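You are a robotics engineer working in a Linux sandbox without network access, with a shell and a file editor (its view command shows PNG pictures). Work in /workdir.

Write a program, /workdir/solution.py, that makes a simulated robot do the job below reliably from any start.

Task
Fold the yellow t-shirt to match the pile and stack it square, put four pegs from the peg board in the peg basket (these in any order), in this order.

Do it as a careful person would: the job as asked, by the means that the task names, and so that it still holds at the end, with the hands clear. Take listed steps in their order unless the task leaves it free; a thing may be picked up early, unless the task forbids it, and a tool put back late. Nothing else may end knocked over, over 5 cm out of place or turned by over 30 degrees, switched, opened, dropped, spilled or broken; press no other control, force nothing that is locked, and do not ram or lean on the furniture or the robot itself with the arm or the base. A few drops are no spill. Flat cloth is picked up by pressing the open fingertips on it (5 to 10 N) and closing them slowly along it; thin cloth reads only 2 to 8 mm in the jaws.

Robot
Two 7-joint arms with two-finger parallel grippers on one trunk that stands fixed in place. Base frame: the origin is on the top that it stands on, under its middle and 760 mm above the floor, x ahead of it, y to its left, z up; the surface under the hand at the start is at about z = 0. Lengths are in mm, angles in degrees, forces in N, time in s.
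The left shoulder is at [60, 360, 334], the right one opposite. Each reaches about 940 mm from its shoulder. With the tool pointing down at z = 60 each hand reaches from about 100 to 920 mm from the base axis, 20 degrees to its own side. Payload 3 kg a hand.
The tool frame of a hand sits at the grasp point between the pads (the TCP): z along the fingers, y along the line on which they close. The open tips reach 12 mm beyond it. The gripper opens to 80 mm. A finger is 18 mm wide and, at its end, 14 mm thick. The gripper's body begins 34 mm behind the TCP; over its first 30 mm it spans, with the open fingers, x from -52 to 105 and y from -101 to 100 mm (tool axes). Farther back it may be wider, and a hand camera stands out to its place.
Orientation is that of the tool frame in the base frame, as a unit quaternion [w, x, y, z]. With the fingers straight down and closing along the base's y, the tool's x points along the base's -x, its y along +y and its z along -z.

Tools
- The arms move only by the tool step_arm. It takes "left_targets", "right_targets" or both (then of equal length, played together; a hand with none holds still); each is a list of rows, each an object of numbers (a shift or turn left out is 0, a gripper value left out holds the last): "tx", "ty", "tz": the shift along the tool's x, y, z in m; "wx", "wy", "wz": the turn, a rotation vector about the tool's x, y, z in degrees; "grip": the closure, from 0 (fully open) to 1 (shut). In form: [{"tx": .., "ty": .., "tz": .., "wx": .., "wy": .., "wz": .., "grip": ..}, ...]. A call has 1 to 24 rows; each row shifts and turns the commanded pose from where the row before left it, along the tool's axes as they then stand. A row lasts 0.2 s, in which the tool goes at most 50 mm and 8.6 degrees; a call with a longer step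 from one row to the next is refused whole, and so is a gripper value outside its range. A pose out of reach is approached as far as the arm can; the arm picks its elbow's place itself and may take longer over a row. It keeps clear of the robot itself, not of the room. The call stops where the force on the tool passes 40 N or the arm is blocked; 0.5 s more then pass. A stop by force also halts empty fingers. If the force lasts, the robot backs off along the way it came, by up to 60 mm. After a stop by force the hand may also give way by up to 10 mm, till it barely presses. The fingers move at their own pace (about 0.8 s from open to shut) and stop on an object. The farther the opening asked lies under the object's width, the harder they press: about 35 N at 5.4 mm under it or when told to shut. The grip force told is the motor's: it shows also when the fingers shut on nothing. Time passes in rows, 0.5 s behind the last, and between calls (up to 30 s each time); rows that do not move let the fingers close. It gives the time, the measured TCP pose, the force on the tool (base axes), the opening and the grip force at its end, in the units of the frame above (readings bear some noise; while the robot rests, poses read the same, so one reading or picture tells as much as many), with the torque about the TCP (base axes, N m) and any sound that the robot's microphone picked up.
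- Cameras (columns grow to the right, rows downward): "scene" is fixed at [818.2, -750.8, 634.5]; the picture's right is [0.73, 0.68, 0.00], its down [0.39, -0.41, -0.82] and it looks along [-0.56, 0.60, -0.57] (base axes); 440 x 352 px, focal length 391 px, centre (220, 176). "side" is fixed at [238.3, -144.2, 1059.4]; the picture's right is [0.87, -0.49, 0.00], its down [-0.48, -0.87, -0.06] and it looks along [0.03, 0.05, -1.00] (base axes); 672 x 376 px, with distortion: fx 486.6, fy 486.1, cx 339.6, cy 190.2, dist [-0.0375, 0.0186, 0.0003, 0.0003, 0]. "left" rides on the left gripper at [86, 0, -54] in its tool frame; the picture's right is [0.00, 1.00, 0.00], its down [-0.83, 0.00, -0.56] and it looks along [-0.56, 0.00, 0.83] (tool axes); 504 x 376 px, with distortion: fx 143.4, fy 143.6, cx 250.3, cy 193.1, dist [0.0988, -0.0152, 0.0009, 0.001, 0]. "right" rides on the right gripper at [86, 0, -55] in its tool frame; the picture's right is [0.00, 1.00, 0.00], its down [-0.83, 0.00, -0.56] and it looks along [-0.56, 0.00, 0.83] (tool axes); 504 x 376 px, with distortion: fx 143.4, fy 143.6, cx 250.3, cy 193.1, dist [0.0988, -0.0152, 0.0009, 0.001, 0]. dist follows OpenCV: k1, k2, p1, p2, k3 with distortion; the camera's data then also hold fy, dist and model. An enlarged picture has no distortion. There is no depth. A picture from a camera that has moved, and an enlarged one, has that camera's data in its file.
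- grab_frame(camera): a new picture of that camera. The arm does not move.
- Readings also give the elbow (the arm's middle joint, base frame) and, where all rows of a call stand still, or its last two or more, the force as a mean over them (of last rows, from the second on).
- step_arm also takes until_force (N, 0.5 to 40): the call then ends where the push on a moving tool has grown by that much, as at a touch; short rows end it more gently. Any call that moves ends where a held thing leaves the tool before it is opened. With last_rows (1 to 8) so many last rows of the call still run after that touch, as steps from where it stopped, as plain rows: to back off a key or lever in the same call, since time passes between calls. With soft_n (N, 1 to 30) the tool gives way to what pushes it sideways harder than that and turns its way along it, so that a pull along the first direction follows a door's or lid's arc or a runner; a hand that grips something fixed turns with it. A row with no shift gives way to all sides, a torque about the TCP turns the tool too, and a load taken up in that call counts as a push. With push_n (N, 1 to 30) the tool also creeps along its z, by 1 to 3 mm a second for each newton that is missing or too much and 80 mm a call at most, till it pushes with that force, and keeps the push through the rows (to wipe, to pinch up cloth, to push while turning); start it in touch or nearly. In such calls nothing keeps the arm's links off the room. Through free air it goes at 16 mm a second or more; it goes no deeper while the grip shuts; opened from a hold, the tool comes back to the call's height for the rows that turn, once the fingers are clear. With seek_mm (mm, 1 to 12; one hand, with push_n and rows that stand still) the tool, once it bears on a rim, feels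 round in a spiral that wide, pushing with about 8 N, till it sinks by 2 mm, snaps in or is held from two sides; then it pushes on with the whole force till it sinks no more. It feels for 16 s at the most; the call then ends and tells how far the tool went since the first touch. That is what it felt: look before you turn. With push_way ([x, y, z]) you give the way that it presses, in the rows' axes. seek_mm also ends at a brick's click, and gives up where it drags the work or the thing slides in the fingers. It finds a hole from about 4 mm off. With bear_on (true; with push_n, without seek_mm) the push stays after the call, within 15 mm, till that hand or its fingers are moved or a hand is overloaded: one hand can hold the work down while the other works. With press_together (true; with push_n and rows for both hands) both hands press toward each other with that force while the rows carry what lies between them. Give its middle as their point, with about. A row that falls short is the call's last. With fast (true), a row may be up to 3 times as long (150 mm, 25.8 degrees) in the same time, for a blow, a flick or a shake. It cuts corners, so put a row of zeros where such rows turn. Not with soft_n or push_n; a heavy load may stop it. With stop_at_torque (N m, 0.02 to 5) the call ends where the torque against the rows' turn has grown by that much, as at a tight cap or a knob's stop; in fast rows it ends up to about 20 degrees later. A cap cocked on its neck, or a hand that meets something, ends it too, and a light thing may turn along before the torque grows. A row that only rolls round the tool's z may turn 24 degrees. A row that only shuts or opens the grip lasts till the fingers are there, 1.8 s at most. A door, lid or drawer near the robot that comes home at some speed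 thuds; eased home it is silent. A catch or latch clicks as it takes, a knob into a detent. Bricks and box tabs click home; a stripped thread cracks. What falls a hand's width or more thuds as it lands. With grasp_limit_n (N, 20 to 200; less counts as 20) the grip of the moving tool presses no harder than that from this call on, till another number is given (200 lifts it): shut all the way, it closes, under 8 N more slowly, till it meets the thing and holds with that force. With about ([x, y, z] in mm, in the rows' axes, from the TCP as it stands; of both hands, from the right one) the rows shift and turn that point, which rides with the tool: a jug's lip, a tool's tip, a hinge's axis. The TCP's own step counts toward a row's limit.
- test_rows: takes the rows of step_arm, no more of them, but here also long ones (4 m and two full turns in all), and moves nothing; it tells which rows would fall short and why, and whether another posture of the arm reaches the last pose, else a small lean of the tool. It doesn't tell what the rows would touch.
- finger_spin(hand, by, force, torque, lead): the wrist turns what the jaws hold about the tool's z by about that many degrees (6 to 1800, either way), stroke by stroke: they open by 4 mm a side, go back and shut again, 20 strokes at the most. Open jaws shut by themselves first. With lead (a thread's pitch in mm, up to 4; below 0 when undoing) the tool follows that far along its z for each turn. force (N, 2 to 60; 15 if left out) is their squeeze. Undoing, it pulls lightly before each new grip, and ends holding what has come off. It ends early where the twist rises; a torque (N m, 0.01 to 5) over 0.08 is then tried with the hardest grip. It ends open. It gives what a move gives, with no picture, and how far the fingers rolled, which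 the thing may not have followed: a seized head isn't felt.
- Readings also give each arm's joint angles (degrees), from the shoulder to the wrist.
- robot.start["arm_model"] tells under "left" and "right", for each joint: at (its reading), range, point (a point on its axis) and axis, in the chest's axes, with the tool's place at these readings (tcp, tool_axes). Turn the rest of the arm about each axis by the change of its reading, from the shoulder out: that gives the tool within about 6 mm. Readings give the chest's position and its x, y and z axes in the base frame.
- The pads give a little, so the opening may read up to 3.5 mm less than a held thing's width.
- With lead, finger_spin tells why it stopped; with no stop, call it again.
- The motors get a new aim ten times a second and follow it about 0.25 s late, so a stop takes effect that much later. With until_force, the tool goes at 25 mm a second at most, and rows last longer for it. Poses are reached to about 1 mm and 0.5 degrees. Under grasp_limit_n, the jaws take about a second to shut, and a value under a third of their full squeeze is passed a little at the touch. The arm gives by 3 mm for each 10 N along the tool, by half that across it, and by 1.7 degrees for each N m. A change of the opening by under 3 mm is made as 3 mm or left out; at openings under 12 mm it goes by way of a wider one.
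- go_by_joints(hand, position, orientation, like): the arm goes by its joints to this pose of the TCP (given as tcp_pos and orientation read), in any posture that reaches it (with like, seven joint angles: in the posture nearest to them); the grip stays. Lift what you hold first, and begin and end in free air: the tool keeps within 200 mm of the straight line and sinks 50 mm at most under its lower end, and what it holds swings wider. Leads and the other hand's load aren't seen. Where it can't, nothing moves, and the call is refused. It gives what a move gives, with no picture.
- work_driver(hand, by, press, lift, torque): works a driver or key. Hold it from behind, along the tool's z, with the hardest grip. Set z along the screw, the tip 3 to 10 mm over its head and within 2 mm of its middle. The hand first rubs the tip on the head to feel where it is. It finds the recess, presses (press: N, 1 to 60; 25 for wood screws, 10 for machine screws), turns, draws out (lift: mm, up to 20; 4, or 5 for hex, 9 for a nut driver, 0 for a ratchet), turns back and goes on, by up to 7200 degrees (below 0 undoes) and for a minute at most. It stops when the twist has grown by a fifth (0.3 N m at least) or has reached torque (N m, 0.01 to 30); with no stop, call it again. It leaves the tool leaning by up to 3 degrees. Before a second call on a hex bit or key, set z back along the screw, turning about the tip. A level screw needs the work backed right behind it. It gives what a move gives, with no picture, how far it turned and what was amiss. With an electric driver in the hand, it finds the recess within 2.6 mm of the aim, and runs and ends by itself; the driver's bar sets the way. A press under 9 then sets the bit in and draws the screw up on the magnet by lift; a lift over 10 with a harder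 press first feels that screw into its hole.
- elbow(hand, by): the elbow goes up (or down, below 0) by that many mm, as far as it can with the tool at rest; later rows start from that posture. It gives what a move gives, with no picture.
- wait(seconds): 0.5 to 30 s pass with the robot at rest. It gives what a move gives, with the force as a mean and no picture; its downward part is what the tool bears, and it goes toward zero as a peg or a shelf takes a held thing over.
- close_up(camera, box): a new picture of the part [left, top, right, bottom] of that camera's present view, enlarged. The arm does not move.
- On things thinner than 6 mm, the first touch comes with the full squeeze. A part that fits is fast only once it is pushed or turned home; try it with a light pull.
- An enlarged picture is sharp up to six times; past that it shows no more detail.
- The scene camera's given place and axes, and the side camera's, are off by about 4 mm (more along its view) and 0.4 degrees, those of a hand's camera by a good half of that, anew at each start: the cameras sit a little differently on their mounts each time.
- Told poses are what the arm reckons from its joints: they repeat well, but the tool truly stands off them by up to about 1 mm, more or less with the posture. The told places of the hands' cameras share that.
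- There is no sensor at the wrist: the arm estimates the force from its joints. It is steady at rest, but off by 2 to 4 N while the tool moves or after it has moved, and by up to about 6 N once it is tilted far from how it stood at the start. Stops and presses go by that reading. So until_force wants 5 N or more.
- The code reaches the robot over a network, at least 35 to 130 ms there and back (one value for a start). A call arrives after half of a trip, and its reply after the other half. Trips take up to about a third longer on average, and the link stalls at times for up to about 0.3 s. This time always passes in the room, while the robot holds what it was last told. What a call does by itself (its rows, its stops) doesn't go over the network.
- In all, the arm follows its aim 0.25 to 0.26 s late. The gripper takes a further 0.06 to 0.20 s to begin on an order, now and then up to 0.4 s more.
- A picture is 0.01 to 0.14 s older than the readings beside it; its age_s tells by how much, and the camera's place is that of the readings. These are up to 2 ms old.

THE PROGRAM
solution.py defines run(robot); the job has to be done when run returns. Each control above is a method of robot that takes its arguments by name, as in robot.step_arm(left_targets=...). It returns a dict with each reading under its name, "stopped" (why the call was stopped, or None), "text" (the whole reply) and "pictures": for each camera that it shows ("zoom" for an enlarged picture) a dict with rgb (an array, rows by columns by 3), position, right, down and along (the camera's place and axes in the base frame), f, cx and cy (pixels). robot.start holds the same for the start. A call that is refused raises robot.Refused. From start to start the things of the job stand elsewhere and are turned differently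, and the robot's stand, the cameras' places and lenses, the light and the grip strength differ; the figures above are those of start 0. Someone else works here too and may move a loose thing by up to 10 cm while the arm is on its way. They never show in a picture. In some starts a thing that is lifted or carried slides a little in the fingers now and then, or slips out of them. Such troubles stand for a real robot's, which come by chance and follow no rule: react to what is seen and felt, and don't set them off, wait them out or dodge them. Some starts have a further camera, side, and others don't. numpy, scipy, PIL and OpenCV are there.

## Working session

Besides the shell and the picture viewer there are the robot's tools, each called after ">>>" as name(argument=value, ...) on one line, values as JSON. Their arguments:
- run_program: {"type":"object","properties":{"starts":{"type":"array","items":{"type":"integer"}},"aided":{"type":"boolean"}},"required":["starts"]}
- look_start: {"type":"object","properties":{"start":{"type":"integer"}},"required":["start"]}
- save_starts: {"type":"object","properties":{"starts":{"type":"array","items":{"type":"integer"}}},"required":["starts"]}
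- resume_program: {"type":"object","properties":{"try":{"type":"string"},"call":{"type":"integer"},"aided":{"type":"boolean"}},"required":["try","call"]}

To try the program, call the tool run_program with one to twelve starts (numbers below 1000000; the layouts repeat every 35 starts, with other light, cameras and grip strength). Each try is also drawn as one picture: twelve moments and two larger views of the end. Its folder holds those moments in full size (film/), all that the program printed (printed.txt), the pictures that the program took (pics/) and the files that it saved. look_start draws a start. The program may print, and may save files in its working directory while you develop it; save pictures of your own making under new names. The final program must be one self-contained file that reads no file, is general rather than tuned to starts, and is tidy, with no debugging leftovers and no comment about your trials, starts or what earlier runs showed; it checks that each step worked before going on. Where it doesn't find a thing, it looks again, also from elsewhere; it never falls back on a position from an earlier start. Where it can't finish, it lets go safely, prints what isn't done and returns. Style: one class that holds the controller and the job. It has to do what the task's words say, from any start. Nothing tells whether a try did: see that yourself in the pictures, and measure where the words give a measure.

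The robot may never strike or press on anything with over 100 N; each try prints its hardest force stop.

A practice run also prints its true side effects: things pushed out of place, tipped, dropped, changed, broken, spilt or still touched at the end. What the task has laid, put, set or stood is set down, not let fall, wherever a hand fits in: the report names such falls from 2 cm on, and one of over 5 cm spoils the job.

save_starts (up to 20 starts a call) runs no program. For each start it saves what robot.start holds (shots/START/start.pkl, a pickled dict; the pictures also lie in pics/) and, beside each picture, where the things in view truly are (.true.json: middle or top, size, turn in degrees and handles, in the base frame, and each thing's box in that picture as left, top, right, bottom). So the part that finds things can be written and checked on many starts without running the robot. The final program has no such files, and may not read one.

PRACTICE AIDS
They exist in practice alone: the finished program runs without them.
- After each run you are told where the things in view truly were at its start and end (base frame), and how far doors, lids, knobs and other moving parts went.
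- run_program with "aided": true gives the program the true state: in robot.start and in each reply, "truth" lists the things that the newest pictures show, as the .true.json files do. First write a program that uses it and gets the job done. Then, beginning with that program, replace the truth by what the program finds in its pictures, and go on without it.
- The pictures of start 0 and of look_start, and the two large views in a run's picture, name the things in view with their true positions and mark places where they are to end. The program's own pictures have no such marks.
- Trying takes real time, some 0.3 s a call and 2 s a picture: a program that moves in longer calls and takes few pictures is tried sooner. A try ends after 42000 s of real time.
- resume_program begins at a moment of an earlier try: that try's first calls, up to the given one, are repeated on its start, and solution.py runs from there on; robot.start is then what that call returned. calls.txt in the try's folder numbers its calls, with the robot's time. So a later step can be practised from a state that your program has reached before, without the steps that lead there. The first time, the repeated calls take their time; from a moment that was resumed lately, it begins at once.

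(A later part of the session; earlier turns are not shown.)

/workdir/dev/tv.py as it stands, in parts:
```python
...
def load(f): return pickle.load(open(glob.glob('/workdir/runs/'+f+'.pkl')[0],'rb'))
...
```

```bash
cd /workdir; sed -n 301,570p src/c_cloth.py
```

```text
        return (area(self.red) < 500 and abs(wrap(shape['way'])) < 22 and 405 - self.ease < shape['length'] < 445
                and shape['misfit'] < 4.8 + 0.1 * self.ease and abs(shape['skew']) < 22 + self.ease)

    def open_out(self):
        """Works the shirt until it lies ready to fold, asking less of it as time goes by. Gives outline and pattern."""
        for looks in range(VARY('looks', 20)):
            cloth, self.ease = self.look(), max(looks - 7, 0)
            hem = self.find_hem(cloth)
            self.note('look', self.last, 'red', area(self.red), 'leaf', area(self.leaf), 'hem', hem)
            if hem and self.last[:1] == ['lay']:
                true = self.whole(cloth, hem) and self.smooth(hem)
                shape = pattern(cloth, np.mean(hem['corners'], 0), hem['way']) if true else None
                if true and self.ready(shape):
                    return cloth, shape
                true = true and self.last != ['lay', 'lay']
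            else:
                true = hem and (self.last[:1] == ['turn'] or hem['hung'] and self.whole(cloth, hem))
            try:
                self.shake(cloth, hem, true)
            except RuntimeError:
                self.blame()
                self.recover()
        raise RuntimeError('the shirt does not come open')

    # Folding and stacking

    def turn_over(self, goals, leans):
        """Carries what the hands hold through an arc to {hand: goal}."""
        starts = {hand: self.tcp(hand)[:2] for hand in goals}

        def place(hand, t):
            run = goals[hand][:2] - starts[hand]
            height = 18 + (goals[hand][2] - 18) * t / np.pi + 0.41 * norm(run) * np.sin(t)
            return at(starts[hand] + run * (1 - np.cos(t)) / 2, height)

        arc = [dict({hand: dict(pos=place(hand, t), lean=lean) for hand in goals}, speed=160)
               for t, lean in zip(np.radians([30, 60, 90, 125, 155, 180]), leans)]
        self.go(*arc[:3])
        self.check_hold(goals)
        self.go(*arc[3:])

    def draw_off(self, shifts):
        """Lets go of the cloth and draws the hands off it by {hand: shift}."""
        self.set_jaws(shifts, 16)
        self.go({hand: dict(pos=self.tcp(hand) + by, lean=self.lean[hand]) for hand, by in shifts.items()}
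                | dict(speed=100))

    def draw_in(self, hand, hem, way):
        """Pulls a held sleeve on across the back until that hand's camera shows the fold far enough in."""
        out = SIDE[hand] * heading(way + 90)
        for _ in range(3):
            image, seen = flatten(self.photo(hand, box(hem + 305 * heading(way) + 110 * out, 110, 90)), 12)
            yellow = parts(grow(tones(image, seen)[2], 2, -4, 2), 2000)
            if not yellow:
                return
            edges = side_edge(yellow[0], hem, way, SIDE[hand], np.arange(220, 390, CELL))
            excess = max(np.percentile(edges, 70), edges.max() - 12) - VARY('fold', FOLD)
            pull = min(2 * excess, (self.tcp(hand)[:2] - hem) @ out + 45)
            self.note('held edge', hand, (self.tcp(hand)[:2] - hem) @ out, edges[::10], 'excess', excess)
            self.keep('held', image=image, mask=yellow[0], frame=(hem, way))
            if pull < 10:
                return
            self.go(self.shifted([hand], at(-pull / 2 * out, 8), 120), self.shifted([hand], at(-pull * out, 0), 120))

    def fold_side(self, hand, cloth, hem, way):
        """Folds in the side toward that hand, which takes the sleeve while the other takes the hem's corner."""
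        along, out = heading(way), SIDE[hand] * heading(way + 90)
        for attempt in range(4):
            ring = outline(cloth)
            u, v = (ring - hem) @ out, (ring - hem) @ along
            beyond = u > FOLD + 26
            if not beyond.any():
                return cloth
            beyond &= sample(self.room, ring) > 12 + 16 * attempt
            spots, low, high = {}, beyond & (v < 200), beyond & (v >= 200)
            if high.any():
                spots[hand] = inward(cloth, ring[high][(u + 0.3 * v)[high].argmax()], 16), way - SIDE[hand] * 90
            if low.any():
                corner = ring[low][(u - 0.5 * v)[low].argmax()] + 16 * along - (7 + 9 * attempt) * out
                corner += np.clip(2 * (202 + 8 * attempt - norm(corner - SHOULDER[hand])), 0, 40) * along
                if all(norm(corner - spot) > 250 for spot, _ in spots.values()):
                    yaws = way + SIDE[hand] * np.array([180, 168, 156, 144])
                    roomy = (yaw for yaw in yaws if off_stand(hand, at(corner, 0), yaw, (0, 0)) > 112)
                    spots[OTHER[hand]] = corner, next(roomy, yaws[-1])
            if not spots:
                break
            self.keep('flip', marks=[spot for spot, _ in spots.values()])
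            goals = {}
            for taker, (spot, _) in spots.items():
                flap = (spot - hem) @ out - FOLD
                if taker == hand:
                    run, height = max(2 * flap - min(VARY('slack', 66), 0.7 * flap), 50), 40
                else:
                    taper = np.interp((spot - hem) @ along, (60, 160), (50, 0))
                    run, height = np.clip(VARY('run', 132), 2 * flap - 8, 2 * flap + taper), 30
                goals[taker] = at(spot - run * out, height)
            try:
                if len(spots) == 1:
                    self.clear()
                self.pinch(spots, 30)
                self.turn_over(goals, np.outer([5, 10, 16, 20, 20, 20], out))
                if hand in spots:
                    self.draw_in(hand, hem, way)
                self.draw_off({taker: at(-18 * out, 16) if taker == hand else at(-32 * out, 5) for taker in spots})
            except RuntimeError:
                self.blame()
                self.set_jaws(HANDS, 30)
            cloth = self.look(12)
            self.note('free edge', hand, side_edge(cloth, hem, way, SIDE[hand], np.arange(220, 390, 20)), 'low', side_edge(cloth, hem, way, SIDE[hand], np.arange(20, 220, 40)))
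        if ((outline(cloth) - hem) @ out).max() > FOLD + 30:
            raise RuntimeError('a side does not stay folded in')
        return cloth

    def take_near_end(self, cloth, way, length, side, inset, gap, z, thick=0):
        """Pinches folded cloth of about that length by the corners of its near end. Gives far end, axis, sides' lengths."""
        middle, way, size = rectangle(cloth, way, 12)
        v, u = axes(way) @ (GRID[cloth] - middle).T
        sticking_out = max(abs(u).max() - size[1] / 2, abs(v).max() - size[0] / 2 - 8)
        self.note('shape', middle, way, size, 'out', sticking_out)
        self.keep('strip' if length > 300 else 'packet')
        if abs(size - (length, PILE_SIZE[1])).max() > VARY('size', 26) or sticking_out > VARY('out', 20):
            raise RuntimeError('the folded shirt is out of shape')
        low, high = np.percentile(u[v < 50 - size[0] / 2], [3, 97])
        sides = (low + high) / 2 + np.clip((high - low) / 2 - 11, 62, side) * np.array([1, -1])
        ends = [v[abs(u - side) < 5].min(initial=20 - size[0] / 2) for side in sides]
        spots = {hand: (middle + (end + inset, side) @ axes(way), way - SIDE[hand] * 90)
                 for hand, end, side in zip(HANDS, ends, sides)}
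        far = v[abs(u) < 70].max() - 3
        self.note('spots', spots, 'sides', sides, 'ends', ends, 'far', far, 'length', far - np.mean(ends))
        self.pinch(spots, gap, z, 45, thick)
        return middle + far * heading(way), way, far - np.array(ends)

    def fold_hem_up(self, cloth, way):
        """Folds the hem up onto the back, leaving the shirt a little longer than those on the pile."""
        top, way, _ = self.take_near_end(cloth, way, 416, 66, VARY('hd', 18), VARY('hg', 42), 26)
        ahead, aside = axes(way) @ (top - self.span()[0])
        run = (2 * (ahead - PACKET - VARY('half', 15)), aside) @ axes(way)
        goals = {hand: at(self.tcp(hand)[:2] + run, VARY('hz', 50)) for hand in HANDS}
        self.turn_over(goals, np.outer([18, 30, 30, 26, 18, 12], -heading(way)))
        self.draw_off(dict.fromkeys(HANDS, at(18 * unit(run), 16)))

    def lift_packet(self, cloth, way):
        """Takes the folded shirt by its fold and lifts it until it hangs free. Gives how far below each hand."""
        _, way, lengths = self.take_near_end(cloth, way, PACKET, VARY('pu', 72), VARY('pd', 16), VARY('pg', 44), 36, VARY('thick', 4.5))
        (middle, direction, width), self.toe = self.span(), 0
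        over = np.maximum(middle + 100 * heading(way), (0, min(middle[1] + 40, 35)))
        rise = (self.line(middle + 15 * heading(way), direction, width, 110, speed=150),
                self.line(over, direction, width, PILE_TOP + lengths.mean() + 35, speed=200))
        for leg in rise:
            leg['right']['lean'] = -23 * heading(way)
        self.carry(*rise)
        self.check_hold()
        self.zoom('hang', [*self.span()[0], 170], 190)
        return lengths + VARY('hang', 16)

    def collar_end(self, pile, way):
        """Where the collar end of the half-laid shirt lies: ahead of the pile's near edge and left of its axis."""
        lengths, sides, tips = np.arange(-190, 0, CELL), [], []
        for hand in HANDS:
            corner = pile + (-100, SIDE[hand] * 75) @ axes(way)
            image, seen = flatten(self.photo(hand, np.add(box(corner, 140, 140), (0, 0, PILE_TOP))), PILE_TOP + 8)
            yellow = grow(tones(image, seen)[2], 2, -6, 4)
            self.keep('half' + hand[0], image=image, mask=yellow)
            edges = side_edge(yellow, pile, way, SIDE[hand], lengths)
            tip = min((edges > 8).argmax(), 60)
            sides.append(np.median(edges[tip + 14:tip + 27]))
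            middle = window(yellow, pile, way, lengths, SIDE[hand] * np.arange(0, 60, 4))
            tips.append(np.percentile(lengths[middle.argmax(0)], 25))
        self.note('collar end', sides, tips)
        return np.mean(tips) + 114, (sides[0] - sides[1]) / 2 if 130 < sum(sides) < 225 else 0

    def lay_on_pile(self, pile, way, hangs):
        """Sets the hanging shirt's collar on the pile's near edge, true to it, and lays the rest out away from it."""
        along, width, near, low = heading(way), self.span()[2], VARY('tip', 6) - hangs.mean() / 2, VARY('low', 42)

        def line(laid, lean=0.0, ahead=0.0, **more):
            heights = low + (hangs + 12 - low) * (1 - laid)
            return dict({hand: dict(pos=at(pile + (near + ahead + run, SIDE[hand] * width / 2) @ axes(way), PILE_TOP + z),
                                    yaw=way - SIDE[hand] * 90, lean=-lean * along)
                         for hand, run, z in zip(HANDS, hangs - heights, heights)}, **more)

        def cramped(lean):
            return any(strain(hand, pose['pos'], pose['lean']) or off_stand('left', **pose) < 100
                       for hand, pose in line(0, lean).items())

        lean = next((lean for lean in range(0, 45, 5) if not cramped(lean)), 45)
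        low += 1.2 * max(max(norm(reachable(hand, pose['pos'])) for hand, pose in line(1).items()) - 20, 0)
        self.note('lean', lean, 'low', low, 'hangs', hangs, 'near', near)
        self.carry(line(0, lean / 2, 100, speed=180))
        for corrections in range(3):
            self.go(line(0, lean, speed=120), line(0, lean, rows=2), line(0.58, lean / 3, speed=130))
            self.check_hold()
            short, aside = self.collar_end(pile, way) if corrections < 2 else (0, 0)
            if short < 9 and abs(aside) < 7.5:
                break
            self.go(line(0, lean, speed=150))
            hangs = hangs - np.clip(short, 0, 26) + np.clip(0.42 * aside, -14, 14) * np.array([-1, 1])
        self.go(line(0.94, speed=130), line(1, speed=80))
        self.set_jaws(HANDS, VARY('loose', 22))
        self.go(self.shifted(HANDS, at(VARY('draw', 6) * along, 45), 120), line(0.1, ahead=130, speed=300))

    def smooth_down(self, pile, way, z=94):
        """Strokes the stacked shirt toward its fold with the open fingertips, to lay the fold flat."""
        def over(ahead, height, speed):
            return dict(left=dict(pos=at(pile + ahead * heading(way), height), yaw=way, gap=80), speed=speed)

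        self.clear(left=over(25, 160, 0)['left'])
        self.go(over(25, z, 120), over(115, z - 4, 70), over(130, 170, 200))

    def stack_faults(self, pile, way):
        """By how many mm the stacked shirt misses being neat, below 0 if it is. Each side is seen from right above."""
        views = []
        for side in 1, -1:
            pic = self.overhead(pile + side * 100 * heading(way + 90) + (20, -59), 480, 250, 250)
            image, seen = flatten(pic, PILE_TOP + 16)
            views.append(tones(image, seen)[1:])
            self.keep('stack' if side > 0 else 'stackr', pic, image, views[-1][1])
        blue, yellow, red = np.where((GRID - pile) @ heading(way + 90) > 0, *views)
        cloth = find_cloth(yellow, red)
        self.portrait(pile, way)
        if cloth is None or area(cloth & red) < 800:
            return np.inf
        if area(grow(blue, -4) & ~grow(cloth, 26) & (norm(GRID - pile, axis=2) < 170)) > 600:
            return np.inf
        cloth = grow(cloth, -2)
        middle, direction, size = rectangle(cloth, way, 15)
        shape = middle + np.array(box((0, 0), *size / 2))[:, :2] @ axes(direction)
        edges = abs(abs((shape - pile) @ axes(way).T) - PILE_SIZE / 2).max()
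        sticking_out = (abs((outline(cloth) - middle) @ axes(direction).T) - size / 2).max(0)
        off_middle = abs((GRID[cloth & red].mean(0) - middle) @ heading(direction + 90))
        self.note('stack', (middle - pile) @ axes(way).T, direction - way, size, 'edges', edges, 'out', sticking_out, 'red', area(cloth & red), off_middle)
        return max(edges - 25, *(abs(size - PILE_SIZE) - 25), *(sticking_out - (18, 15)), off_middle - 22)

    def take_back(self, pile, way):
        """Takes the stacked shirt off the pile by its top layer and lays it in the lane again."""
        spot = pile + 50 * heading(way)
        self.clear(left=dict(pos=at(spot, 200), yaw=way - 90, gap=36))
        self.pinch(dict(left=(spot, way - 90)), 36, PILE_TOP + 40)
        self.trail('left')

    def insist(self, step, z, way):
        """Does a step on the cloth as it is seen at that height; after a failure it lets go and tries once more."""
        try:
            return step(self.look(z), way)
        except RuntimeError:
            self.blame()
            self.recover()
            return step(self.look(z), way)

    def fold_shirt(self):
        """Folds and stacks the shirt, and begins anew unless it is neat with some margin. Tells whether it is neat."""
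        self.survey()
        for margin in VARY('margins', MARGINS):
            with contextlib.suppress(RuntimeError):
                cloth, shape = self.open_out()
                for hand in 'left', 'right', 'left':
                    cloth = self.fold_side(hand, cloth, shape['hem'], shape['way'])
                self.insist(self.fold_hem_up, 12, shape['way'])
                pile = self.find_pile()
                self.lay_on_pile(*pile, self.insist(self.lift_packet, 22, shape['way']))
                faults = self.stack_faults(*pile)
                if margin is None or faults <= -margin:
                    return faults <= 0
                self.take_back(*pile)
            self.recover()
        return False
```

```bash
cd /workdir; cat src/d_pegs.py; cat dev/v21.py; cat build.py; ls dev; cat tmp/t47.py
```

```text
    # The pegs

    def view_pegs(self, over):
        """A picture taken by the right hand with its camera over a place."""
        self.clear(right=dict(pos=at(over + (-40, 70), 330), yaw=90, lean=(0, -20), gap=34))
        return self.photo('right', box(over - (130, 0), 270, 250))

    def free_table(self, grid):
        """The cells of a plan where a peg could lie outside the basket."""
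        outside = (abs((grid - self.basket[0]) @ axes(self.basket[1]).T) > BASKET_HALF + 13).any(2)
        return outside & (grid[..., 0] < self.edge - 20)

    def locate_basket(self, near):
        """Finds the basket from right above it; gives that picture."""
        for shift in (0, 0), (0, 0), (0, 0), (-60, 100), (0, -100), (-120, 0):
            pic = self.view_pegs(near + shift)
            found = find_basket(pic, near + shift, 130, np.arange(0, 180, 4), self.edge)
            self.note('basket', found, self.thing('peg basket'))
            if found and norm(found[0] - near - shift) < 35:
                self.basket = found
                return pic
            near = found[0] if found else near
        raise RuntimeError('the basket is not found')

    def loose_pegs(self, pic, thorough):
        """The pegs outside the basket, looked for in that picture and, if thorough, from other places."""
        for over in None, (400, -330), (430, -130), (430, -500):
            middle = self.basket[0] - (130, 0) if over is None else np.array(over) - (100, 0)
            pic = pic if over is None else self.view_pegs(np.array(over))
            grid = patch(middle, 250, CELL)
            pegs = find_pegs(pic, grid, self.free_table(grid), np.arange(0, 180, 5))
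            self.note('pegs', pegs)
            self.keep('pegs', pic)
            pegs = [peg for peg in pegs if len(self.failures(peg[1])) < 6]
            if pegs or not thorough:
                return pegs
        return []

    def failures(self, middle):
        """The hands that have failed at a peg there."""
        return [hand for hand, spot in self.missed if norm(spot - middle) < 20]

    def easiest(self, pegs):
        """The peg to take next, and the others."""
        def trouble(i):
            score, middle, direction = pegs[i]
            crowded = finger_room(middle, direction, 34, pegs[:i] + pegs[i + 1:]) < 2
            return 2 * (score < 0.5) + len(self.failures(middle)) + crowded, -norm(middle - SHOULDER['right'])

        first = min(range(len(pegs)), key=trouble)
        return pegs[first][1:], pegs[:first] + pegs[first + 1:]

    def plan_grasp(self, middle, direction, others, hands):
        """The best way to take a peg: hand, spot, yaw, lean, opening, and whether it suits the basket as so held."""
        plans = []
        for hand, flip, skew, offset in itertools.product(hands, (0, 180), (0, -25, 25, -45, 45), (0, -14, 14, -26, 26)):
            yaw = wrap(direction + flip + skew, -SIDE[hand] * 90)
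            pos = at(middle + offset * heading(direction), 25)
            gap = 34 + 0.6 * abs(skew)
            risk = 50 * self.failures(middle).count(hand) + 70 * (finger_room(pos[:2], yaw, gap, others) < 2)
            for pitch, roll in itertools.product(range(-35, 36, 5), (0, -9, 9)):
                lean = (pitch, roll) @ axes(yaw)
                body = pos + BODY @ attitude(yaw, lean).T
                over_basket = (abs((body[:, :2] - self.basket[0]) @ axes(self.basket[1]).T) < BASKET_HALF + 12).all(1)
                faults = (strain(hand, pos, lean), (32 + 22 * over_basket - body[:, 2]).max(),
                          95 - off_stand('right', pos, yaw, lean),
                          abs(wrap(yaw - angle(middle - SHOULDER[hand]))) - 150, abs(yaw + SIDE[hand] * 90) - 150)
                direct = hand == 'right' and pitch == 0 and abs(offset) < 20 and not skew
                cost = (10 * np.maximum(faults, 0).sum() + 30 * (not direct) + risk + abs(roll)
                        + (abs(pitch) + abs(offset) + 2 * abs(skew)) / 3 + abs(yaw + SIDE[hand] * 90) / 30)
                plans.append((cost, hand, pos[:2], yaw, lean, gap, direct))
        self.note('plan', *min(plans, key=lambda plan: plan[0]))
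        return min(plans, key=lambda plan: plan[0])[1:]

    def take_peg(self, middle, direction, others):
        """Looks at a peg from close by, grips it and lifts it; gives the plan for that, and where its middle was."""
        hand, spot, yaw, lean, gap, _ = self.plan_grasp(middle, direction, others, HANDS)
        trial = hand, middle
        try:
            aside = dict(right=dict(pos=np.array([560, -470, 480]), yaw=80)) if hand == 'left' else {}
            if aside:
                self.clear(**aside)
            self.clear(**aside, **{hand: dict(pos=self.above(hand, spot, 135), yaw=yaw, lean=lean, gap=gap)})
            pic, grid = self.photo(hand, box(middle, 110, 110)), patch(middle, 110, 1.0)
            pegs = find_pegs(pic, grid, self.free_table(grid), direction + np.arange(-21, 22, 3))
            self.note('close', pegs, self.nearest_peg(middle))
            self.keep('close', pic)
            pegs = [peg[1:] for peg in pegs if (abs((peg[1] - middle) @ axes(direction).T) < (45, 20)).all()]
            if not pegs:
                trial = None, middle
                raise RuntimeError('the peg is not where it was seen')
            hand, spot, yaw, lean, gap, _ = plan = self.plan_grasp(*pegs[0], others, [hand])
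            self.travel({hand: dict(pos=self.above(hand, spot, 135), yaw=yaw, lean=lean, gap=gap)})
            self.go(*({hand: dict(pos=at(spot, z), lean=lean), 'speed': speed} for z, speed in ((70, 200), (44, 70))))
            self.feel({hand: dict(pos=at(spot, 14), lean=lean), 'speed': 12})
            if self.tcp(hand)[2] > 42:
                raise RuntimeError('a finger has landed on something')
            self.set_jaws([hand], 0)
            if not 9 < self.opening(hand) < 21:
                raise RuntimeError('the peg is not in the jaws')
        except RuntimeError:
            self.missed.append(trial)
            raise
        self.go(self.shifted([hand], (0, 0, 50), 150))
        return plan, pegs[0][0]

    def set_down(self, hand, spot, yaw, lean, start):
        """Lowers the held peg until it touches, shifts it along its length if it lands high, and lets go of it."""
        for shift in 0, 14, -14, 0:
            place = spot + shift * heading(yaw)
            self.go({hand: dict(pos=at(place, 90), yaw=yaw, lean=lean), 'speed': 250},
                    {hand: dict(pos=at(place, start), lean=lean), 'speed': 100})
            if self.opening(hand) < 5:
                raise RuntimeError('the peg has slipped')
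            self.feel({hand: dict(pos=at(place, 12), lean=lean), 'speed': 16})
            self.note('set down', self.tcp(hand))
            if self.tcp(hand)[2] < 47:
                break
        self.set_jaws([hand], 26)
        self.go(self.shifted([hand], (0, 0, 60), 150))

    def put_in_basket(self, count, offset):
        """Lays a peg, held with its middle that far ahead, in the basket: two side by side, then two across them."""
        def slot():
            way = self.basket[1] + 90 * (count % 4 > 1)
            spot = self.basket[0] + (20 if count % 2 else -20) * heading(way + 90)
            return spot - offset * heading(wrap(way, 60, 180)), wrap(way, 60, 180)

        self.go(dict(right=dict(pos=self.above('right', self.tcp('right'), 95)), speed=250),
                dict(right=dict(pos=at(self.basket[0], 120), yaw=slot()[1]), speed=300))
        pic = self.photo('right', box(self.basket[0], 200, 200))
        found = find_basket(pic, self.basket[0], 20, self.basket[1] + np.arange(-8, 9, 2), self.edge)
        self.note('recheck', found, self.thing('peg basket'))
        self.keep('recheck', pic)
        if found and norm(found[0] - self.basket[0]) < 14:
            self.basket = found
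        else:
            self.go(dict(right=dict(pos=at(self.basket[0] + (-40, 70), 330), yaw=90, lean=(0, -20)), speed=300))
            found = find_basket(self.photo('right', box(self.basket[0], 250, 250)), self.basket[0], 130,
                                np.arange(0, 180, 4), self.edge)
            if not found:
                raise RuntimeError('the basket is not where it was seen')
            self.basket = found
        self.set_down('right', *slot(), (0, 0), 72)

    def open_spot(self):
        """A bare place on the table that both hands reach with ease."""
        cost = norm(GRID - (400, -40), axis=2) + 20 * np.maximum(75 - self.room, 0)
        cost[(X < 340) | (X > self.edge - 70) | (abs(Y) > 150)] = np.inf
        return GRID.reshape(-1, 2)[cost.argmin()]

    def drop_peg(self):
        """After a failed step, sets down a peg that is still held."""
        for hand in HANDS:
            for place in self.open_spot(), self.tcp(hand)[:2]:
                if self.holds(hand) and self.tcp(hand)[2] > 60:
                    with contextlib.suppress(RuntimeError):
                        self.go(self.shifted([hand], (0, 0, max(95 - self.tcp(hand)[2], 1)), 150))
                        self.set_down(hand, place, self.yaw[hand], self.lean[hand], 72)
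            if self.shut[hand]:
                self.set_jaws([hand], 26)

    def basket_pegs(self):
        """Puts the pegs in the basket, first moving into the open those that lie too near the arm. Gives the count."""
        image, seen = flatten(self.overhead((360, -100), 560, 300, 480), 5)
        warm, blue, *_ = tones(image, seen)
        self.map_things(grow(warm | blue, 2, -4, 2))
        right_side = GRID[self.things & (Y < -190) & (X > self.edge - 150)]
        near = right_side.mean(0) if len(right_side) else np.array([450.0, -330.0])
        count, moved = 0, []
        for _ in range(24):
            try:
                pegs, moved = moved or self.loose_pegs(self.locate_basket(near), count < 4), []
                near = self.basket[0]
                if not pegs or count >= 4 and pegs[0][0] < 0.5:
                    break
                peg, others = self.easiest(pegs)
                (hand, spot, yaw, lean, _, direct), middle = self.take_peg(*peg, others)
                if direct:
                    self.put_in_basket(count, (middle - spot) @ heading(yaw))
                    count += 1
                else:
                    place = self.open_spot()
                    self.set_down(hand, place, yaw, lean, 40)
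                    self.missed = [miss for miss in self.missed if norm(miss[1] - place) > 50]
                    moved = [(1, place + middle - spot, peg[1])]
            except RuntimeError:
                self.blame()
                self.drop_peg()
        return count

    def run(self):
        """Does the two steps in their order and leaves the hands clear; prints what is not done."""
        try:
            if not self.fold_shirt():
                print('Not done: the shirt does not lie neatly on the pile.')
        except RuntimeError as trouble:
            print(f'Not done: the shirt is not stacked ({trouble}).')
        try:
            count = self.basket_pegs() if self.edge else 0
            if count < 4:
                print(f'Not done: only {count} of the four pegs were set down in the basket.')
        except RuntimeError as trouble:
            print(f'Not done: the pegs are not all in the basket ({trouble}).')
        try:
            self.clear()
        except RuntimeError as trouble:
            print(f'Not done: the hands are not parked ({trouble}).')


def run(robot):
    Job(robot).run()
def variant(st):
    return dict(margins=(None,),looks=11,size=36,out=30,zs=[(100,88),(94,82),(88,76)][(st or 0)%3])
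def main(j):
    f=j.find_pile; P=[]
    j.find_pile=lambda: P.append(f()) or P[-1]
    def portrait(pile,way):
        j.note('TRUE', j.thing('yellow'))
        if not DRY: j.keep('oblique', j.photo('left', [at(pile+[x, y], z) for x in (-130, 130) for y in (-130, 130) for z in (0, 90)]))
    j.portrait=portrait
    try:
        r=j.fold_shirt(); j.note('RESULT', r)
        for z in CHOICE['zs']:
            if P and time.time()-j.t0<6000:
                j.smooth_down(*P[-1],z); j.note('RESULT2',z,j.stack_faults(*P[-1]))
    except RuntimeError: j.blame()
    if time.time()-j.t0<5200: print('pegs',j.basket_pegs())
    j.clear()
"""build.py final | dev [variants.py]"""
import sys, re
src = open('/workdir/src/a_geo.py').read() + '\n\n' + ''.join(open(f'/workdir/src/{n}.py').read() for n in ('b_move', 'c_cloth', 'd_pegs'))
if sys.argv[1] == 'final':
    src = re.sub(r"^ *self\.(note|keep|saw|show|blame|zoom|spy|peek|portrait)\(.*\n", '', src, flags=re.M)
    src = re.sub(r" or VARY\('once', False\)", '', src)
    src = re.sub(r"VARY\('\w+', ([^()]+)\)", r'\1', src)
    out = sys.argv[2] if len(sys.argv) > 2 else '/workdir/solution.py'
else:
    src = src.replace('contextlib.suppress(RuntimeError)', 'self.blaming()')
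    src = src.replace('class Job:', open('/workdir/dev/hooks.py').read() + open('/workdir/dev/key.py').read() + '\nclass Job(Debug):')
    src = src[:src.index('def run(robot):')] + open(sys.argv[2]).read() + '''
def run(robot):
    st = KEY.get((round(robot.start['left_tcp_pos'][0]*10), round(robot.start['right_tcp_pos'][0]*10)))
    CHOICE.update(variant(st)); j = Job(robot); j.note('variant', st, CHOICE)
    try: main(j)
    except Exception:
        j.note(traceback.format_exc()); print('crash')
'''
    out = '/workdir/solution.py'
compile(src, 'solution.py', 'exec'); open(out, 'w').write(src); print(len(src.split('\n')), 'lines')
core.py
core_old.py
dbg.py
e1.py
e2.py
e3.py
e4.py
e5.py
e6.py
e7.py
e8.py
fake.py
hooks.py
key.py
kin.py
lib0.py
tv.py
v13.py
v14.py
v15.py
v16.py
v17.py
v18.py
v19.py
v20.py
v21.py
v_pegs.py
view.py
import glob,re,ast,sys,numpy as np
sys.path.insert(0,'/workdir/dev')
from kin import fk
R=[]
for r in sorted(glob.glob('runs/0[12]*_start*')):
    try: L=open(r+'/log.txt').read().split('\n'); J={}
    except: continue
    try:
        for l in open(r+'/joints.txt'):
            t,rest=l.split(' ',1); a,b=rest.strip().split('] ['); J[round(float(t),1)]=(ast.literal_eval(a+']'),ast.literal_eval('['+b))
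    except: continue
    prev=None
    for i,l in enumerate(L):
        m=re.match(r'\[ *\d+\| *([\d.]+)\] (\w+)',l)
        if not m: continue
        t=float(m[1])
        if "push_n" in l and m[2]=='pinch' and t in J:
            nxt=L[i+1]; f=re.search(r'row (\d+) \((\w+) hand\): the force on the tool passed its limit at (\d+)',nxt)
            for h,k in (('left','L'),('right','R')):
                g=re.search(k+r' (-?\d+) (-?\d+) (-?\d+) \((\S+) (\S+) (\S+)\) F (\S+) (\S+) (\S+) w([\d.]+)',l)
                if not g: continue
                q=J[t][k=='R']; P,Q,_,_=fk(h,q); p=np.array([float(x) for x in g.groups()[:3]])
                rad=np.linalg.norm(p[:2]-(60,360 if k=='L' else -360))
                F=int(f[3]) if f and f[2]==h else 0
                R.append(dict(run=r[5:],t=t,h=k,p=p,rad=rad,q=np.array(q),pitch=np.degrees(np.arcsin(Q[2,0])),roll=np.degrees(np.arcsin(Q[2,1])),F=F,row=int(f[1]) if F else 0,w=float(g[10]),two=' L ' in l and ' R ' in l))
import pickle; pickle.dump(R,open('tmp/t47.pkl','wb'))
print(len(R))
for e in R:
    if e['F']: print(e['run'],e['t'],e['h'],e['p'],'rad %.0f pitch %.0f roll %.0f'%(e['rad'],e['pitch'],e['roll']),e['q'].round(),'F',e['F'],'row',e['row'],'w',e['w'],e['two'])
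for lo,hi in ((0,3),(3,8),(8,12),(12,16),(16,20),(20,25),(25,50)):
    S=[e for e in R if lo<=abs(e['roll'])<hi]; T=[e for e in R if lo<=abs(e['pitch'])<hi]; print(lo,hi,'roll',len(S),sum(e['F']>0 for e in S),'pitch',len(T),sum(e['F']>0 for e in T))
for lo,hi in ((0,215),(215,240),(240,260),(260,280),(280,300),(300,330),(330,900)):
    S=[e for e in R if lo<=e['rad']<hi]; print('rad',lo,hi,len(S),sum(e['F']>0 for e in S))
```

```bash
cd /workdir; python3 tmp/t47.py; cat dev/hooks.py; cat dev/v_pegs.py
```

```text
2075
013_start15 84.6 R [ 353. -208.   17.] rad 330 pitch 8 roll 0 [-16.  22.  32. 156. -70.  20.  -7.] F 54 row 5 w 2.5 True
015_start25 37.6 R [ 616. -262.   14.] rad 565 pitch 8 roll 0 [ 12.  36.  -2. 123. -18.  19. -98.] F 40 row 5 w 26.9 True
017_start21 92.8 R [ 278. -156.   15.] rad 299 pitch 8 roll -1 [ 12.  18.  19. 161. -66.  14.   9.] F 58 row 5 w 10.1 True
017_start21 95.8 R [ 278. -156.   15.] rad 299 pitch 8 roll -1 [ 13.  18.  19. 161. -67.  14.  10.] F 52 row 5 w 33.9 False
017_start9 132.6 L [154. 170.  17.] rad 212 pitch 23 roll 0 [ 19.  14.  34. 172.  -1.  19.  20.] F 49 row 5 w 3.0 True
018_start2 420.1 R [ 295. -197.   15.] rad 286 pitch 6 roll -0 [-12.  20.  31. 162. -78.  16.   8.] F 50 row 5 w 3.4 True
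018_start21 74.1 R [ 220. -121.   15.] rad 288 pitch 8 roll 0 [ 25.  17.  19. 165. -37.   8.  40.] F 47 row 5 w 3.2 True
018_start9 115.5 R [ 184. -105.   13.] rad 284 pitch 5 roll 0 [ 42.  17.   8. 166. -46.   1.  59.] F 40 row 5 w 3.9 True
019_start21 46.0 R [ 613. -152.   14.] rad 591 pitch 8 roll 0 [ 23.  39.  -1. 113. -13.  31. -60.] F 52 row 5 w 23.5 False
019_start21 216.1 R [ 267. -120.   16.] rad 317 pitch 8 roll -0 [ 64.  17. -13. 163. -10.   7. -26.] F 47 row 5 w 3.5 True
019_start4 56.3 L [174. 147.  16.] rad 242 pitch 19 roll 0 [ 22.  15.  30. 169.  -8.  16.  24.] F 54 row 5 w 3.2 True
019_start4 121.2 L [192. 149.  14.] rad 249 pitch 15 roll -0 [ 17.  16.  28. 169. -24.  12.  32.] F 47 row 4 w 38.0 False
019_start4 255.2 L [209. 151.  15.] rad 257 pitch 13 roll 0 [  6.  18.  32. 167. -44.  14.  43.] F 60 row 5 w 1.6 True
019_start5 83.5 R [ 288. -231.   18.] rad 262 pitch 18 roll -0 [ -9.  16.  32. 164. -71.  26.   2.] F 49 row 5 w 2.4 True
019_start9 230.4 L [181. 195.  18.] rad 205 pitch 26 roll 0 [ 33.  12.  16. 170.   6.  24.   7.] F 67 row 5 w 10.2 True
019_start9 234.7 L [180. 196.  16.] rad 203 pitch 27 roll 1 [ 35.  12.  15. 170.   4.  25.   9.] F 60 row 5 w 9.6 True
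019_start9 238.3 L [177. 199.  18.] rad 199 pitch 28 roll 1 [ 34.  12.  15. 170.   5.  26.   8.] F 73 row 5 w 38.7 True
019_start9 704.0 L [202. 186.  18.] rad 225 pitch 21 roll 0 [ 20.  12.  24. 170.  -9.  20.  15.] F 51 row 5 w 2.1 True
021_start5 106.8 R [ 171. -154.   15.] rad 234 pitch 21 roll -0 [  5.  18.  40. 170. -17.  17.  36.] F 127 row 5 w 6.7 True
0 3 roll 2014 19 pitch 1415 0
3 8 roll 61 0 pitch 392 8
8 12 roll 0 0 pitch 151 1
12 16 roll 0 0 pitch 82 2
16 20 roll 0 0 pitch 19 2
20 25 roll 0 0 pitch 12 3
25 50 roll 0 0 pitch 4 3
rad 0 215 5 4
rad 215 240 14 2
rad 240 260 64 3
rad 260 280 47 1
rad 280 300 64 5
rad 300 330 127 1
rad 330 900 1754 3
import time, pickle, traceback, sys
CHOICE = {}
def VARY(name, default): return CHOICE.get(name, default)
class Debug:
    t0 = time.time(); k = 0; truth = None; shown = (None, None, None); pic = None
    def saw(s, reply): s.truth = reply.get('truth'); s.pic = reply['pictures']['zoom']
    def show(s, *a): s.shown = a
    def blame(s):
        e = sys.exc_info(); s.note('TROUBLE', str(e[1]), '>'.join(f.name for f in traceback.extract_tb(e[2])))
    @contextlib.contextmanager
    def blaming(s):
        try: yield
        except RuntimeError: s.blame()
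    def note(s, *a):
        r = s.reading
        f = lambda v: ' '.join('%.0f' % x for x in v)
        def nice(x):
            if isinstance(x, dict): return {k: nice(v) for k, v in x.items()}
            if isinstance(x, (list, tuple)): return [nice(v) for v in x]
            if isinstance(x, (np.ndarray, float, np.generic)): return np.round(x, 2 if np.max(np.abs(x*1.0)) < 2 else 1).tolist() if not isinstance(x, np.bool_) else bool(x)
            return x
        with open('log.txt', 'a') as o:
            if a[0] == 'step':
                goals = a[-1]; fr = sys._getframe(1)
                while fr.f_code.co_name in ('play', 'go', 'travel', 'repose', 'set_jaws'): fr = fr.f_back
                print('[%4.0f|%5.1f]' % (time.time()-s.t0, r['time_s']), fr.f_code.co_name, *[x for x in a[1:-1] if x != {'fast': True} and x != {}], *['%s %s (%s) F %s w%.1f g%.0f j%d/%d' % (h[0].upper(), f(r[h+'_tcp_pos']), f(np.array(goals[h])-r[h+'_tcp_pos']), f(r[h+'_ft_force']), r[h+'_gripper_width'], r[h+'_grip_force'], *r[h+'_joint angles'][1:3]) for h in goals], file=o)
                std = tuple(k+':' for k in r)
                extra = [l for l in r['text'].split('\n') if l.strip() and not l.startswith(std) and not l.startswith(('chest', 'truth', 'stops so far'))]
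                if extra or r['stopped']: print('      ', r['stopped'], str(extra)[:400], file=o)
                with open('joints.txt', 'a') as j: print(r['time_s'], r['left_joint angles'], r['right_joint angles'], file=j)
            else: print('   ', *[nice(x) for x in a], file=o)
    def thing(s, name):
        for t in s.truth or []:
            if t['name'].startswith(name) and 'centre' in t: return {k: v for k, v in t.items() if k not in ('name', 'box')}
    def nearest_peg(s, p):
        T = [t for t in s.truth or [] if t['name'] == 'peg' and 'centre' in t]
        if T: t = min(T, key=lambda t: norm(p-t['centre'][:2])); return t['centre'], t['yaw']
    def keep(s, name, pic=None, image=None, mask=None, marks=(), **more):
        if pic is None and image is None: pic, image, mask = s.shown
        pic = pic or s.pic
        s.k += 1; name = '%02d_%s' % (s.k, name)
        pickle.dump(dict(pic=pic, truth=s.truth, mask=None if mask is None else np.packbits(mask), marks=marks, time=s.reading['time_s'], edge=s.edge, things=None if s.things is None else np.packbits(s.things), state=(s.newer, s.last, s.ease, s.shunned, s.mid), basket=s.basket, pose=dict(s.pose), **more), open(name+'.pkl', 'wb'))
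        t = s.thing('yellow'); s.note('keep', name, *([t['own_corners'], t['neck'], t['lies_open'], t['top_z']] if t and 'peg' not in name and 'close' not in name and 'rech' not in name else []))
        if image is None:
            cv2.imwrite(name+'.jpg', pic['rgb'][:, :, ::-1]); return
        im = np.ascontiguousarray(np.clip(image, 0, 255).astype(np.uint8)[:, :, ::-1])
        px = lambda p: tuple(int(round(v)) for v in (np.array(p[:2])-ORIGIN)/CELL)
        if mask is not None: cv2.drawContours(im, cv2.findContours(mask.astype(np.uint8), 0, 1)[0], -1, (255, 0, 255), 1)
        if t:
            for p, c in zip(t['own_corners']+[t['neck']], [(0,0,255),(0,0,255),(0,255,0),(0,255,0),(255,255,255)]): cv2.circle(im, px(p), 3, c, -1)
        for i, p in enumerate(marks): cv2.drawMarker(im, px(p), (255, 0, 0), i % 2, 12, 2)
        ys = GRID[mask][:, 1] if mask is not None and mask.any() else np.zeros(1)
        top = int(np.clip((1200-600-ys.mean())/2-160, 0, 280))
        cv2.imwrite(name+'.jpg', im[::-1][top:top+320, 50:360])
    def zoom(s, name, c, r=260):
        if DRY: return
        pic = s.robot.start['pictures']['scene']; P = np.array(c, float)+r*np.array([[x, y, z*.8] for x in (-1, 1) for y in (-.7, .7) for z in (-1, 1)]); uv = project(pic, P)
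        h, w = pic['rgb'].shape[:2]; lo = np.clip(np.nanmin(uv, 0), 1, [w-50, h-50]); hi = np.clip(np.nanmax(uv, 0), lo+40, [w-1, h-1])
        try: s.saw(s.robot.close_up(camera='scene', box=[int(v) for v in (*lo, *hi)])); s.keep(name, s.pic)
        except s.robot.Refused as e: s.note(str(e))
    def spy(s, name, pile):
        if DRY: return
        if name == 'over': s.keep(name+'L', s.photo('left', [at(pile+[x, y], z) for x in (-200, 200) for y in (-150, 150) for z in (0, 300)]))
        s.zoom(name, [*pile, 250 if name == 'over' else 90], 270 if name == 'over' else 150)
    def peek(s, name, hands, wanted):
        if DRY or not wanted: return
        r = s.robot.grab_frame(camera='left'); s.truth = r.get('truth'); s.keep(name+'L', r['pictures']['left'])
        if name == 'mid': s.zoom(name, [*s.span()[0], 90], 220)
    def portrait(s, pile, way):
        s.note('TRUE', s.thing('yellow'), s.thing('folded blue'))
        if DRY: return
        try:
            s.clear(left=dict(pos=at(pile+[120, -190], 170), yaw=-125, lean=(0, 0), gap=70)); s.keep('oblique', s.photo('left', [at(pile+[x, y], z) for x in (-130, 130) for y in (-130, 130) for z in (0, 90)]))
            s.clear(left=dict(pos=np.array([420, 480, 520]), yaw=-90)); s.zoom('final', [*pile, 60], 140)
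        except RuntimeError: s.blame()
DRY = False
def variant(st): return {}
def main(j):
    j.survey(); print('count', j.basket_pegs()); j.clear()
```

```bash
cd /workdir; cat > tmp/t50.py <<'E'
import pickle,numpy as np
R=pickle.load(open('tmp/t47.pkl','rb'))
for plo,phi in ((-50,-3),(-3,3),(3,7),(7,10),(10,15),(15,20),(20,50)):
    print(plo,phi,[ '%d/%d'%(sum(e['F']>0 for e in S),len(S)) for S in [[e for e in R if plo<=e['pitch']<phi and lo<=e['rad']<hi] for lo,hi in ((0,270),(270,300),(300,335),(335,400),(400,900))]])
print('j5')
for lo,hi in ((0,15),(15,30),(30,45),(45,60),(60,100)):
    print(lo,hi,[ '%d/%d'%(sum(e['F']>0 for e in S),len(S)) for S in [[e for e in R if lo<=abs(e['q'][4])<hi and plo<=e['pitch']<phi] for plo,phi in ((-50,3),(3,10),(10,50))]])
print('z')
for lo,hi in ((0,13),(13,15),(15,17),(17,19),(19,25),(25,100)):
    print(lo,hi,[ '%d/%d'%(sum(e['F']>0 for e in S),len(S)) for S in [[e for e in R if lo<=e['p'][2]<hi and plo<=e['pitch']<phi] for plo,phi in ((-50,3),(3,10),(10,50))]])
E
python3 tmp/t50.py; grep -n -B12 -A8 '106.8\]' runs/021_start5/log.txt | cut -c1-330; grep -n -B3 -A6 '255.2\]' runs/019_start4/log.txt | cut -c1-330
```

```text
-50 -3 ['0/0', '0/0', '0/2', '0/19', '0/19']
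-3 3 ['0/0', '0/29', '0/128', '0/264', '0/994']
3 7 ['0/0', '2/21', '0/1', '0/0', '0/1']
7 10 ['0/6', '3/33', '2/41', '0/76', '2/315']
10 15 ['2/54', '0/7', '0/0', '0/1', '0/20']
15 20 ['2/26', '0/2', '0/0', '0/0', '0/0']
20 50 ['6/16', '0/0', '0/0', '0/0', '0/0']
j5
0 15 ['0/619', '2/103', '6/38']
15 30 ['0/412', '1/127', '2/34']
30 45 ['0/230', '1/134', '1/18']
45 60 ['0/122', '1/92', '0/19']
60 100 ['0/72', '4/38', '1/17']
z
0 13 ['0/4', '0/0', '0/0']
13 15 ['0/128', '3/12', '1/2']
15 17 ['0/751', '5/280', '4/66']
17 19 ['0/275', '1/193', '5/56']
19 25 ['0/191', '0/9', '0/2']
25 100 ['0/106', '0/0', '0/0']
56-[1553| 94.5] carry 20 L 242 136 26 (-1 -2 0) F 1 1 -1 w3.1 g27 j13/1 R 187 -154 29 (4 0 -3) F 0 2 -0 w2.2 g27 j12/40
57-[1571| 95.7] put_down 1 L 243 136 26 (-1 0 0) F 1 1 -1 w30.0 g0 j13/1 R 186 -154 29 (0 -0 0) F 0 1 0 w30.0 g0 j12/40
58-[1587| 98.7] clear 8 L 337 -81 560 (3 -2 -0) F -0 1 2 w40.1 g0 j7/38 R 401 -400 340 (-1 -0 0) F 1 0 -1 w40.1 g0 j-38/8
59-    pair [162.0, -160.0] [220.0, 150.0] unlike 0.08 23.8 None
60-    look ['lay', 'sleeves'] red 3088.0 leaf 104.0 hem {'corners': [[162.0, -160.0], [220.0, 150.0]], 'way': -10.6, 'hung': False}
61-    whole 315.4 326.0 322.0
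62-    smooth [7.7, 15.4, 25.4]
63-    pattern {'hem': [189.4, -2.5], 'way': -12.8, 'length': 429.8, 'width': 324.0, 'skew': -12, 'misfit': 2.4}
64-    keep 06_hem [[224.0, 151.0, 9.0], [172.0, -158.0, 13.0], [521.0, -242.0, 1.0], [561.0, 147.0, 12.0]] [613.0, -94.0, 2.0] 0.95 23.0
65-[1592|101.1] pinch 6 L 309 138 141 (-1 1 -1) F 1 2 -1 w30.0 g0 j-12/29 R 254 -152 140 (-1 -1 -0) F 2 -0 -0 w30.0 g0 j-21/59
66-[1595|102.4] pinch 3 L 228 139 72 (-0 -0 0) F 1 1 -0 w30.0 g0 j-1/37 R 174 -151 72 (-1 -1 -0) F 1 1 0 w30.0 g0 j-6/72
67-[1609|105.2] feel {'until_force': 5} 11 L 229 139 21 (-1 -0 1) F 1 0 -0 w30.0 g0 j13/9 R 174 -153 22 (0 0 0) F 1 0 -1 w30.0 g0 j16/43
68:[1627|106.8] pinch {'push_n': 7} 5 L 228 139 16 (1 0 5) F 1 1 2 w9.8 g0 j15/5 R 171 -154 15 (3 2 6) F -0 1 1 w6.7 g0 j18/40
69-       stopped in row 5 (right hand): the force on the tool passed its limit at 127 N (the readings are from after the stop); the commanded pose is now the measured one []
70-    TROUBLE stopped in row 5 (right hand): the force on the tool passed its limit at 127 N (the readings are from after the stop); the commanded pose is now the measured one blaming>pinch>play
71-    TROUBLE the cloth is not caught open_out>shake>turn>hoist>pinch
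72-[1647|108.0] recover 1 L 228 139 16 (0 0 -0) F 1 1 2 w36.0 g0 j15/5 R 171 -155 15 (-0 0 0) F -0 0 -1 w35.8 g0 j18/39
73-[1663|110.8] clear 8 L 341 -82 560 (-1 -0 0) F 2 2 1 w39.8 g0 j8/38 R 400 -399 340 (-0 -1 -0) F 0 1 -1 w39.6 g0 j-37/0
74-    pair [222.0, 152.0] [170.0, -154.0] unlike 0.13 nan {'hem': [188.0, -0.2], 'way': -13.0, 'length': 429.6, 'width': 324.0, 'skew': -12, 'misfit': 2.1}
75-    look [] red 3040.0 leaf 108.0 hem {'corners': [[222.0, 152.0], [170.0, -154.0]], 'way': 350.4, 'hung': False}
76-    keep 07_spread [[222.0, 155.0, 6.0], [176.0, -156.0, 5.0], [517.0, -242.0, 1.0], [559.0, 148.0, 12.0]] [611.0, -93.0, 2.0] 0.95 23.0
174-[3936|248.3] pinch 6 L 286 151 142 (3 -1 -2) F -0 -2 1 w30.4 g0 j-20/57 R 285 -148 140 (0 1 -0) F 2 -2 0 w29.6 g0 j-16/48
175-[3940|249.7] pinch 3 L 210 150 71 (0 -0 1) F 1 1 -0 w30.4 g0 j-5/72 R 206 -148 71 (-0 0 1) F 1 -0 1 w29.6 g0 j-3/58
176-[3950|252.2] feel {'until_force': 5} 10 L 210 150 22 (-0 0 0) F 0 -1 0 w30.4 g0 j16/37 R 205 -148 22 (0 0 -0) F 0 0 2 w29.6 g0 j14/32
177:[4001|255.2] pinch {'push_n': 7} 5 L 209 151 15 (1 -1 6) F 0 4 19 w1.6 g40 j17/32 R 205 -148 18 (0 0 4) F 1 0 3 w2.5 g40 j15/29
178-       stopped in row 5 (left hand): the force on the tool passed its limit at 60 N (the readings are from after the stop); the commanded pose is now the measured one []
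179-    TROUBLE stopped in row 5 (left hand): the force on the tool passed its limit at 60 N (the readings are from after the stop); the commanded pose is now the measured one blaming>pinch>play
180-[4055|258.3] hoist 11 L 553 150 485 (-1 -0 0) F -1 -0 -1 w1.6 g40 j-5/34 R 552 -149 485 (-0 -0 0) F 1 -1 0 w2.4 g40 j-5/27
181-[4134|263.1] lay_by_hem 20 L 193 150 25 (-1 -0 1) F -1 -1 2 w1.6 g40 j13/37 R 193 -148 25 (-1 -1 1) F 2 0 1 w2.4 g40 j13/32
182-[4156|264.3] put_down 1 L 193 150 25 (0 0 0) F -1 -1 2 w29.6 g0 j13/37 R 193 -148 25 (0 0 0) F 1 0 1 w30.4 g0 j13/32
183-[4168|267.2] clear 8 L 338 -5 560 (2 1 -0) F -0 0 -1 w39.6 g0 j-10/42 R 400 -399 342 (-0 -1 -2) F 0 1 -0 w40.4 g0 j-38/-5
```

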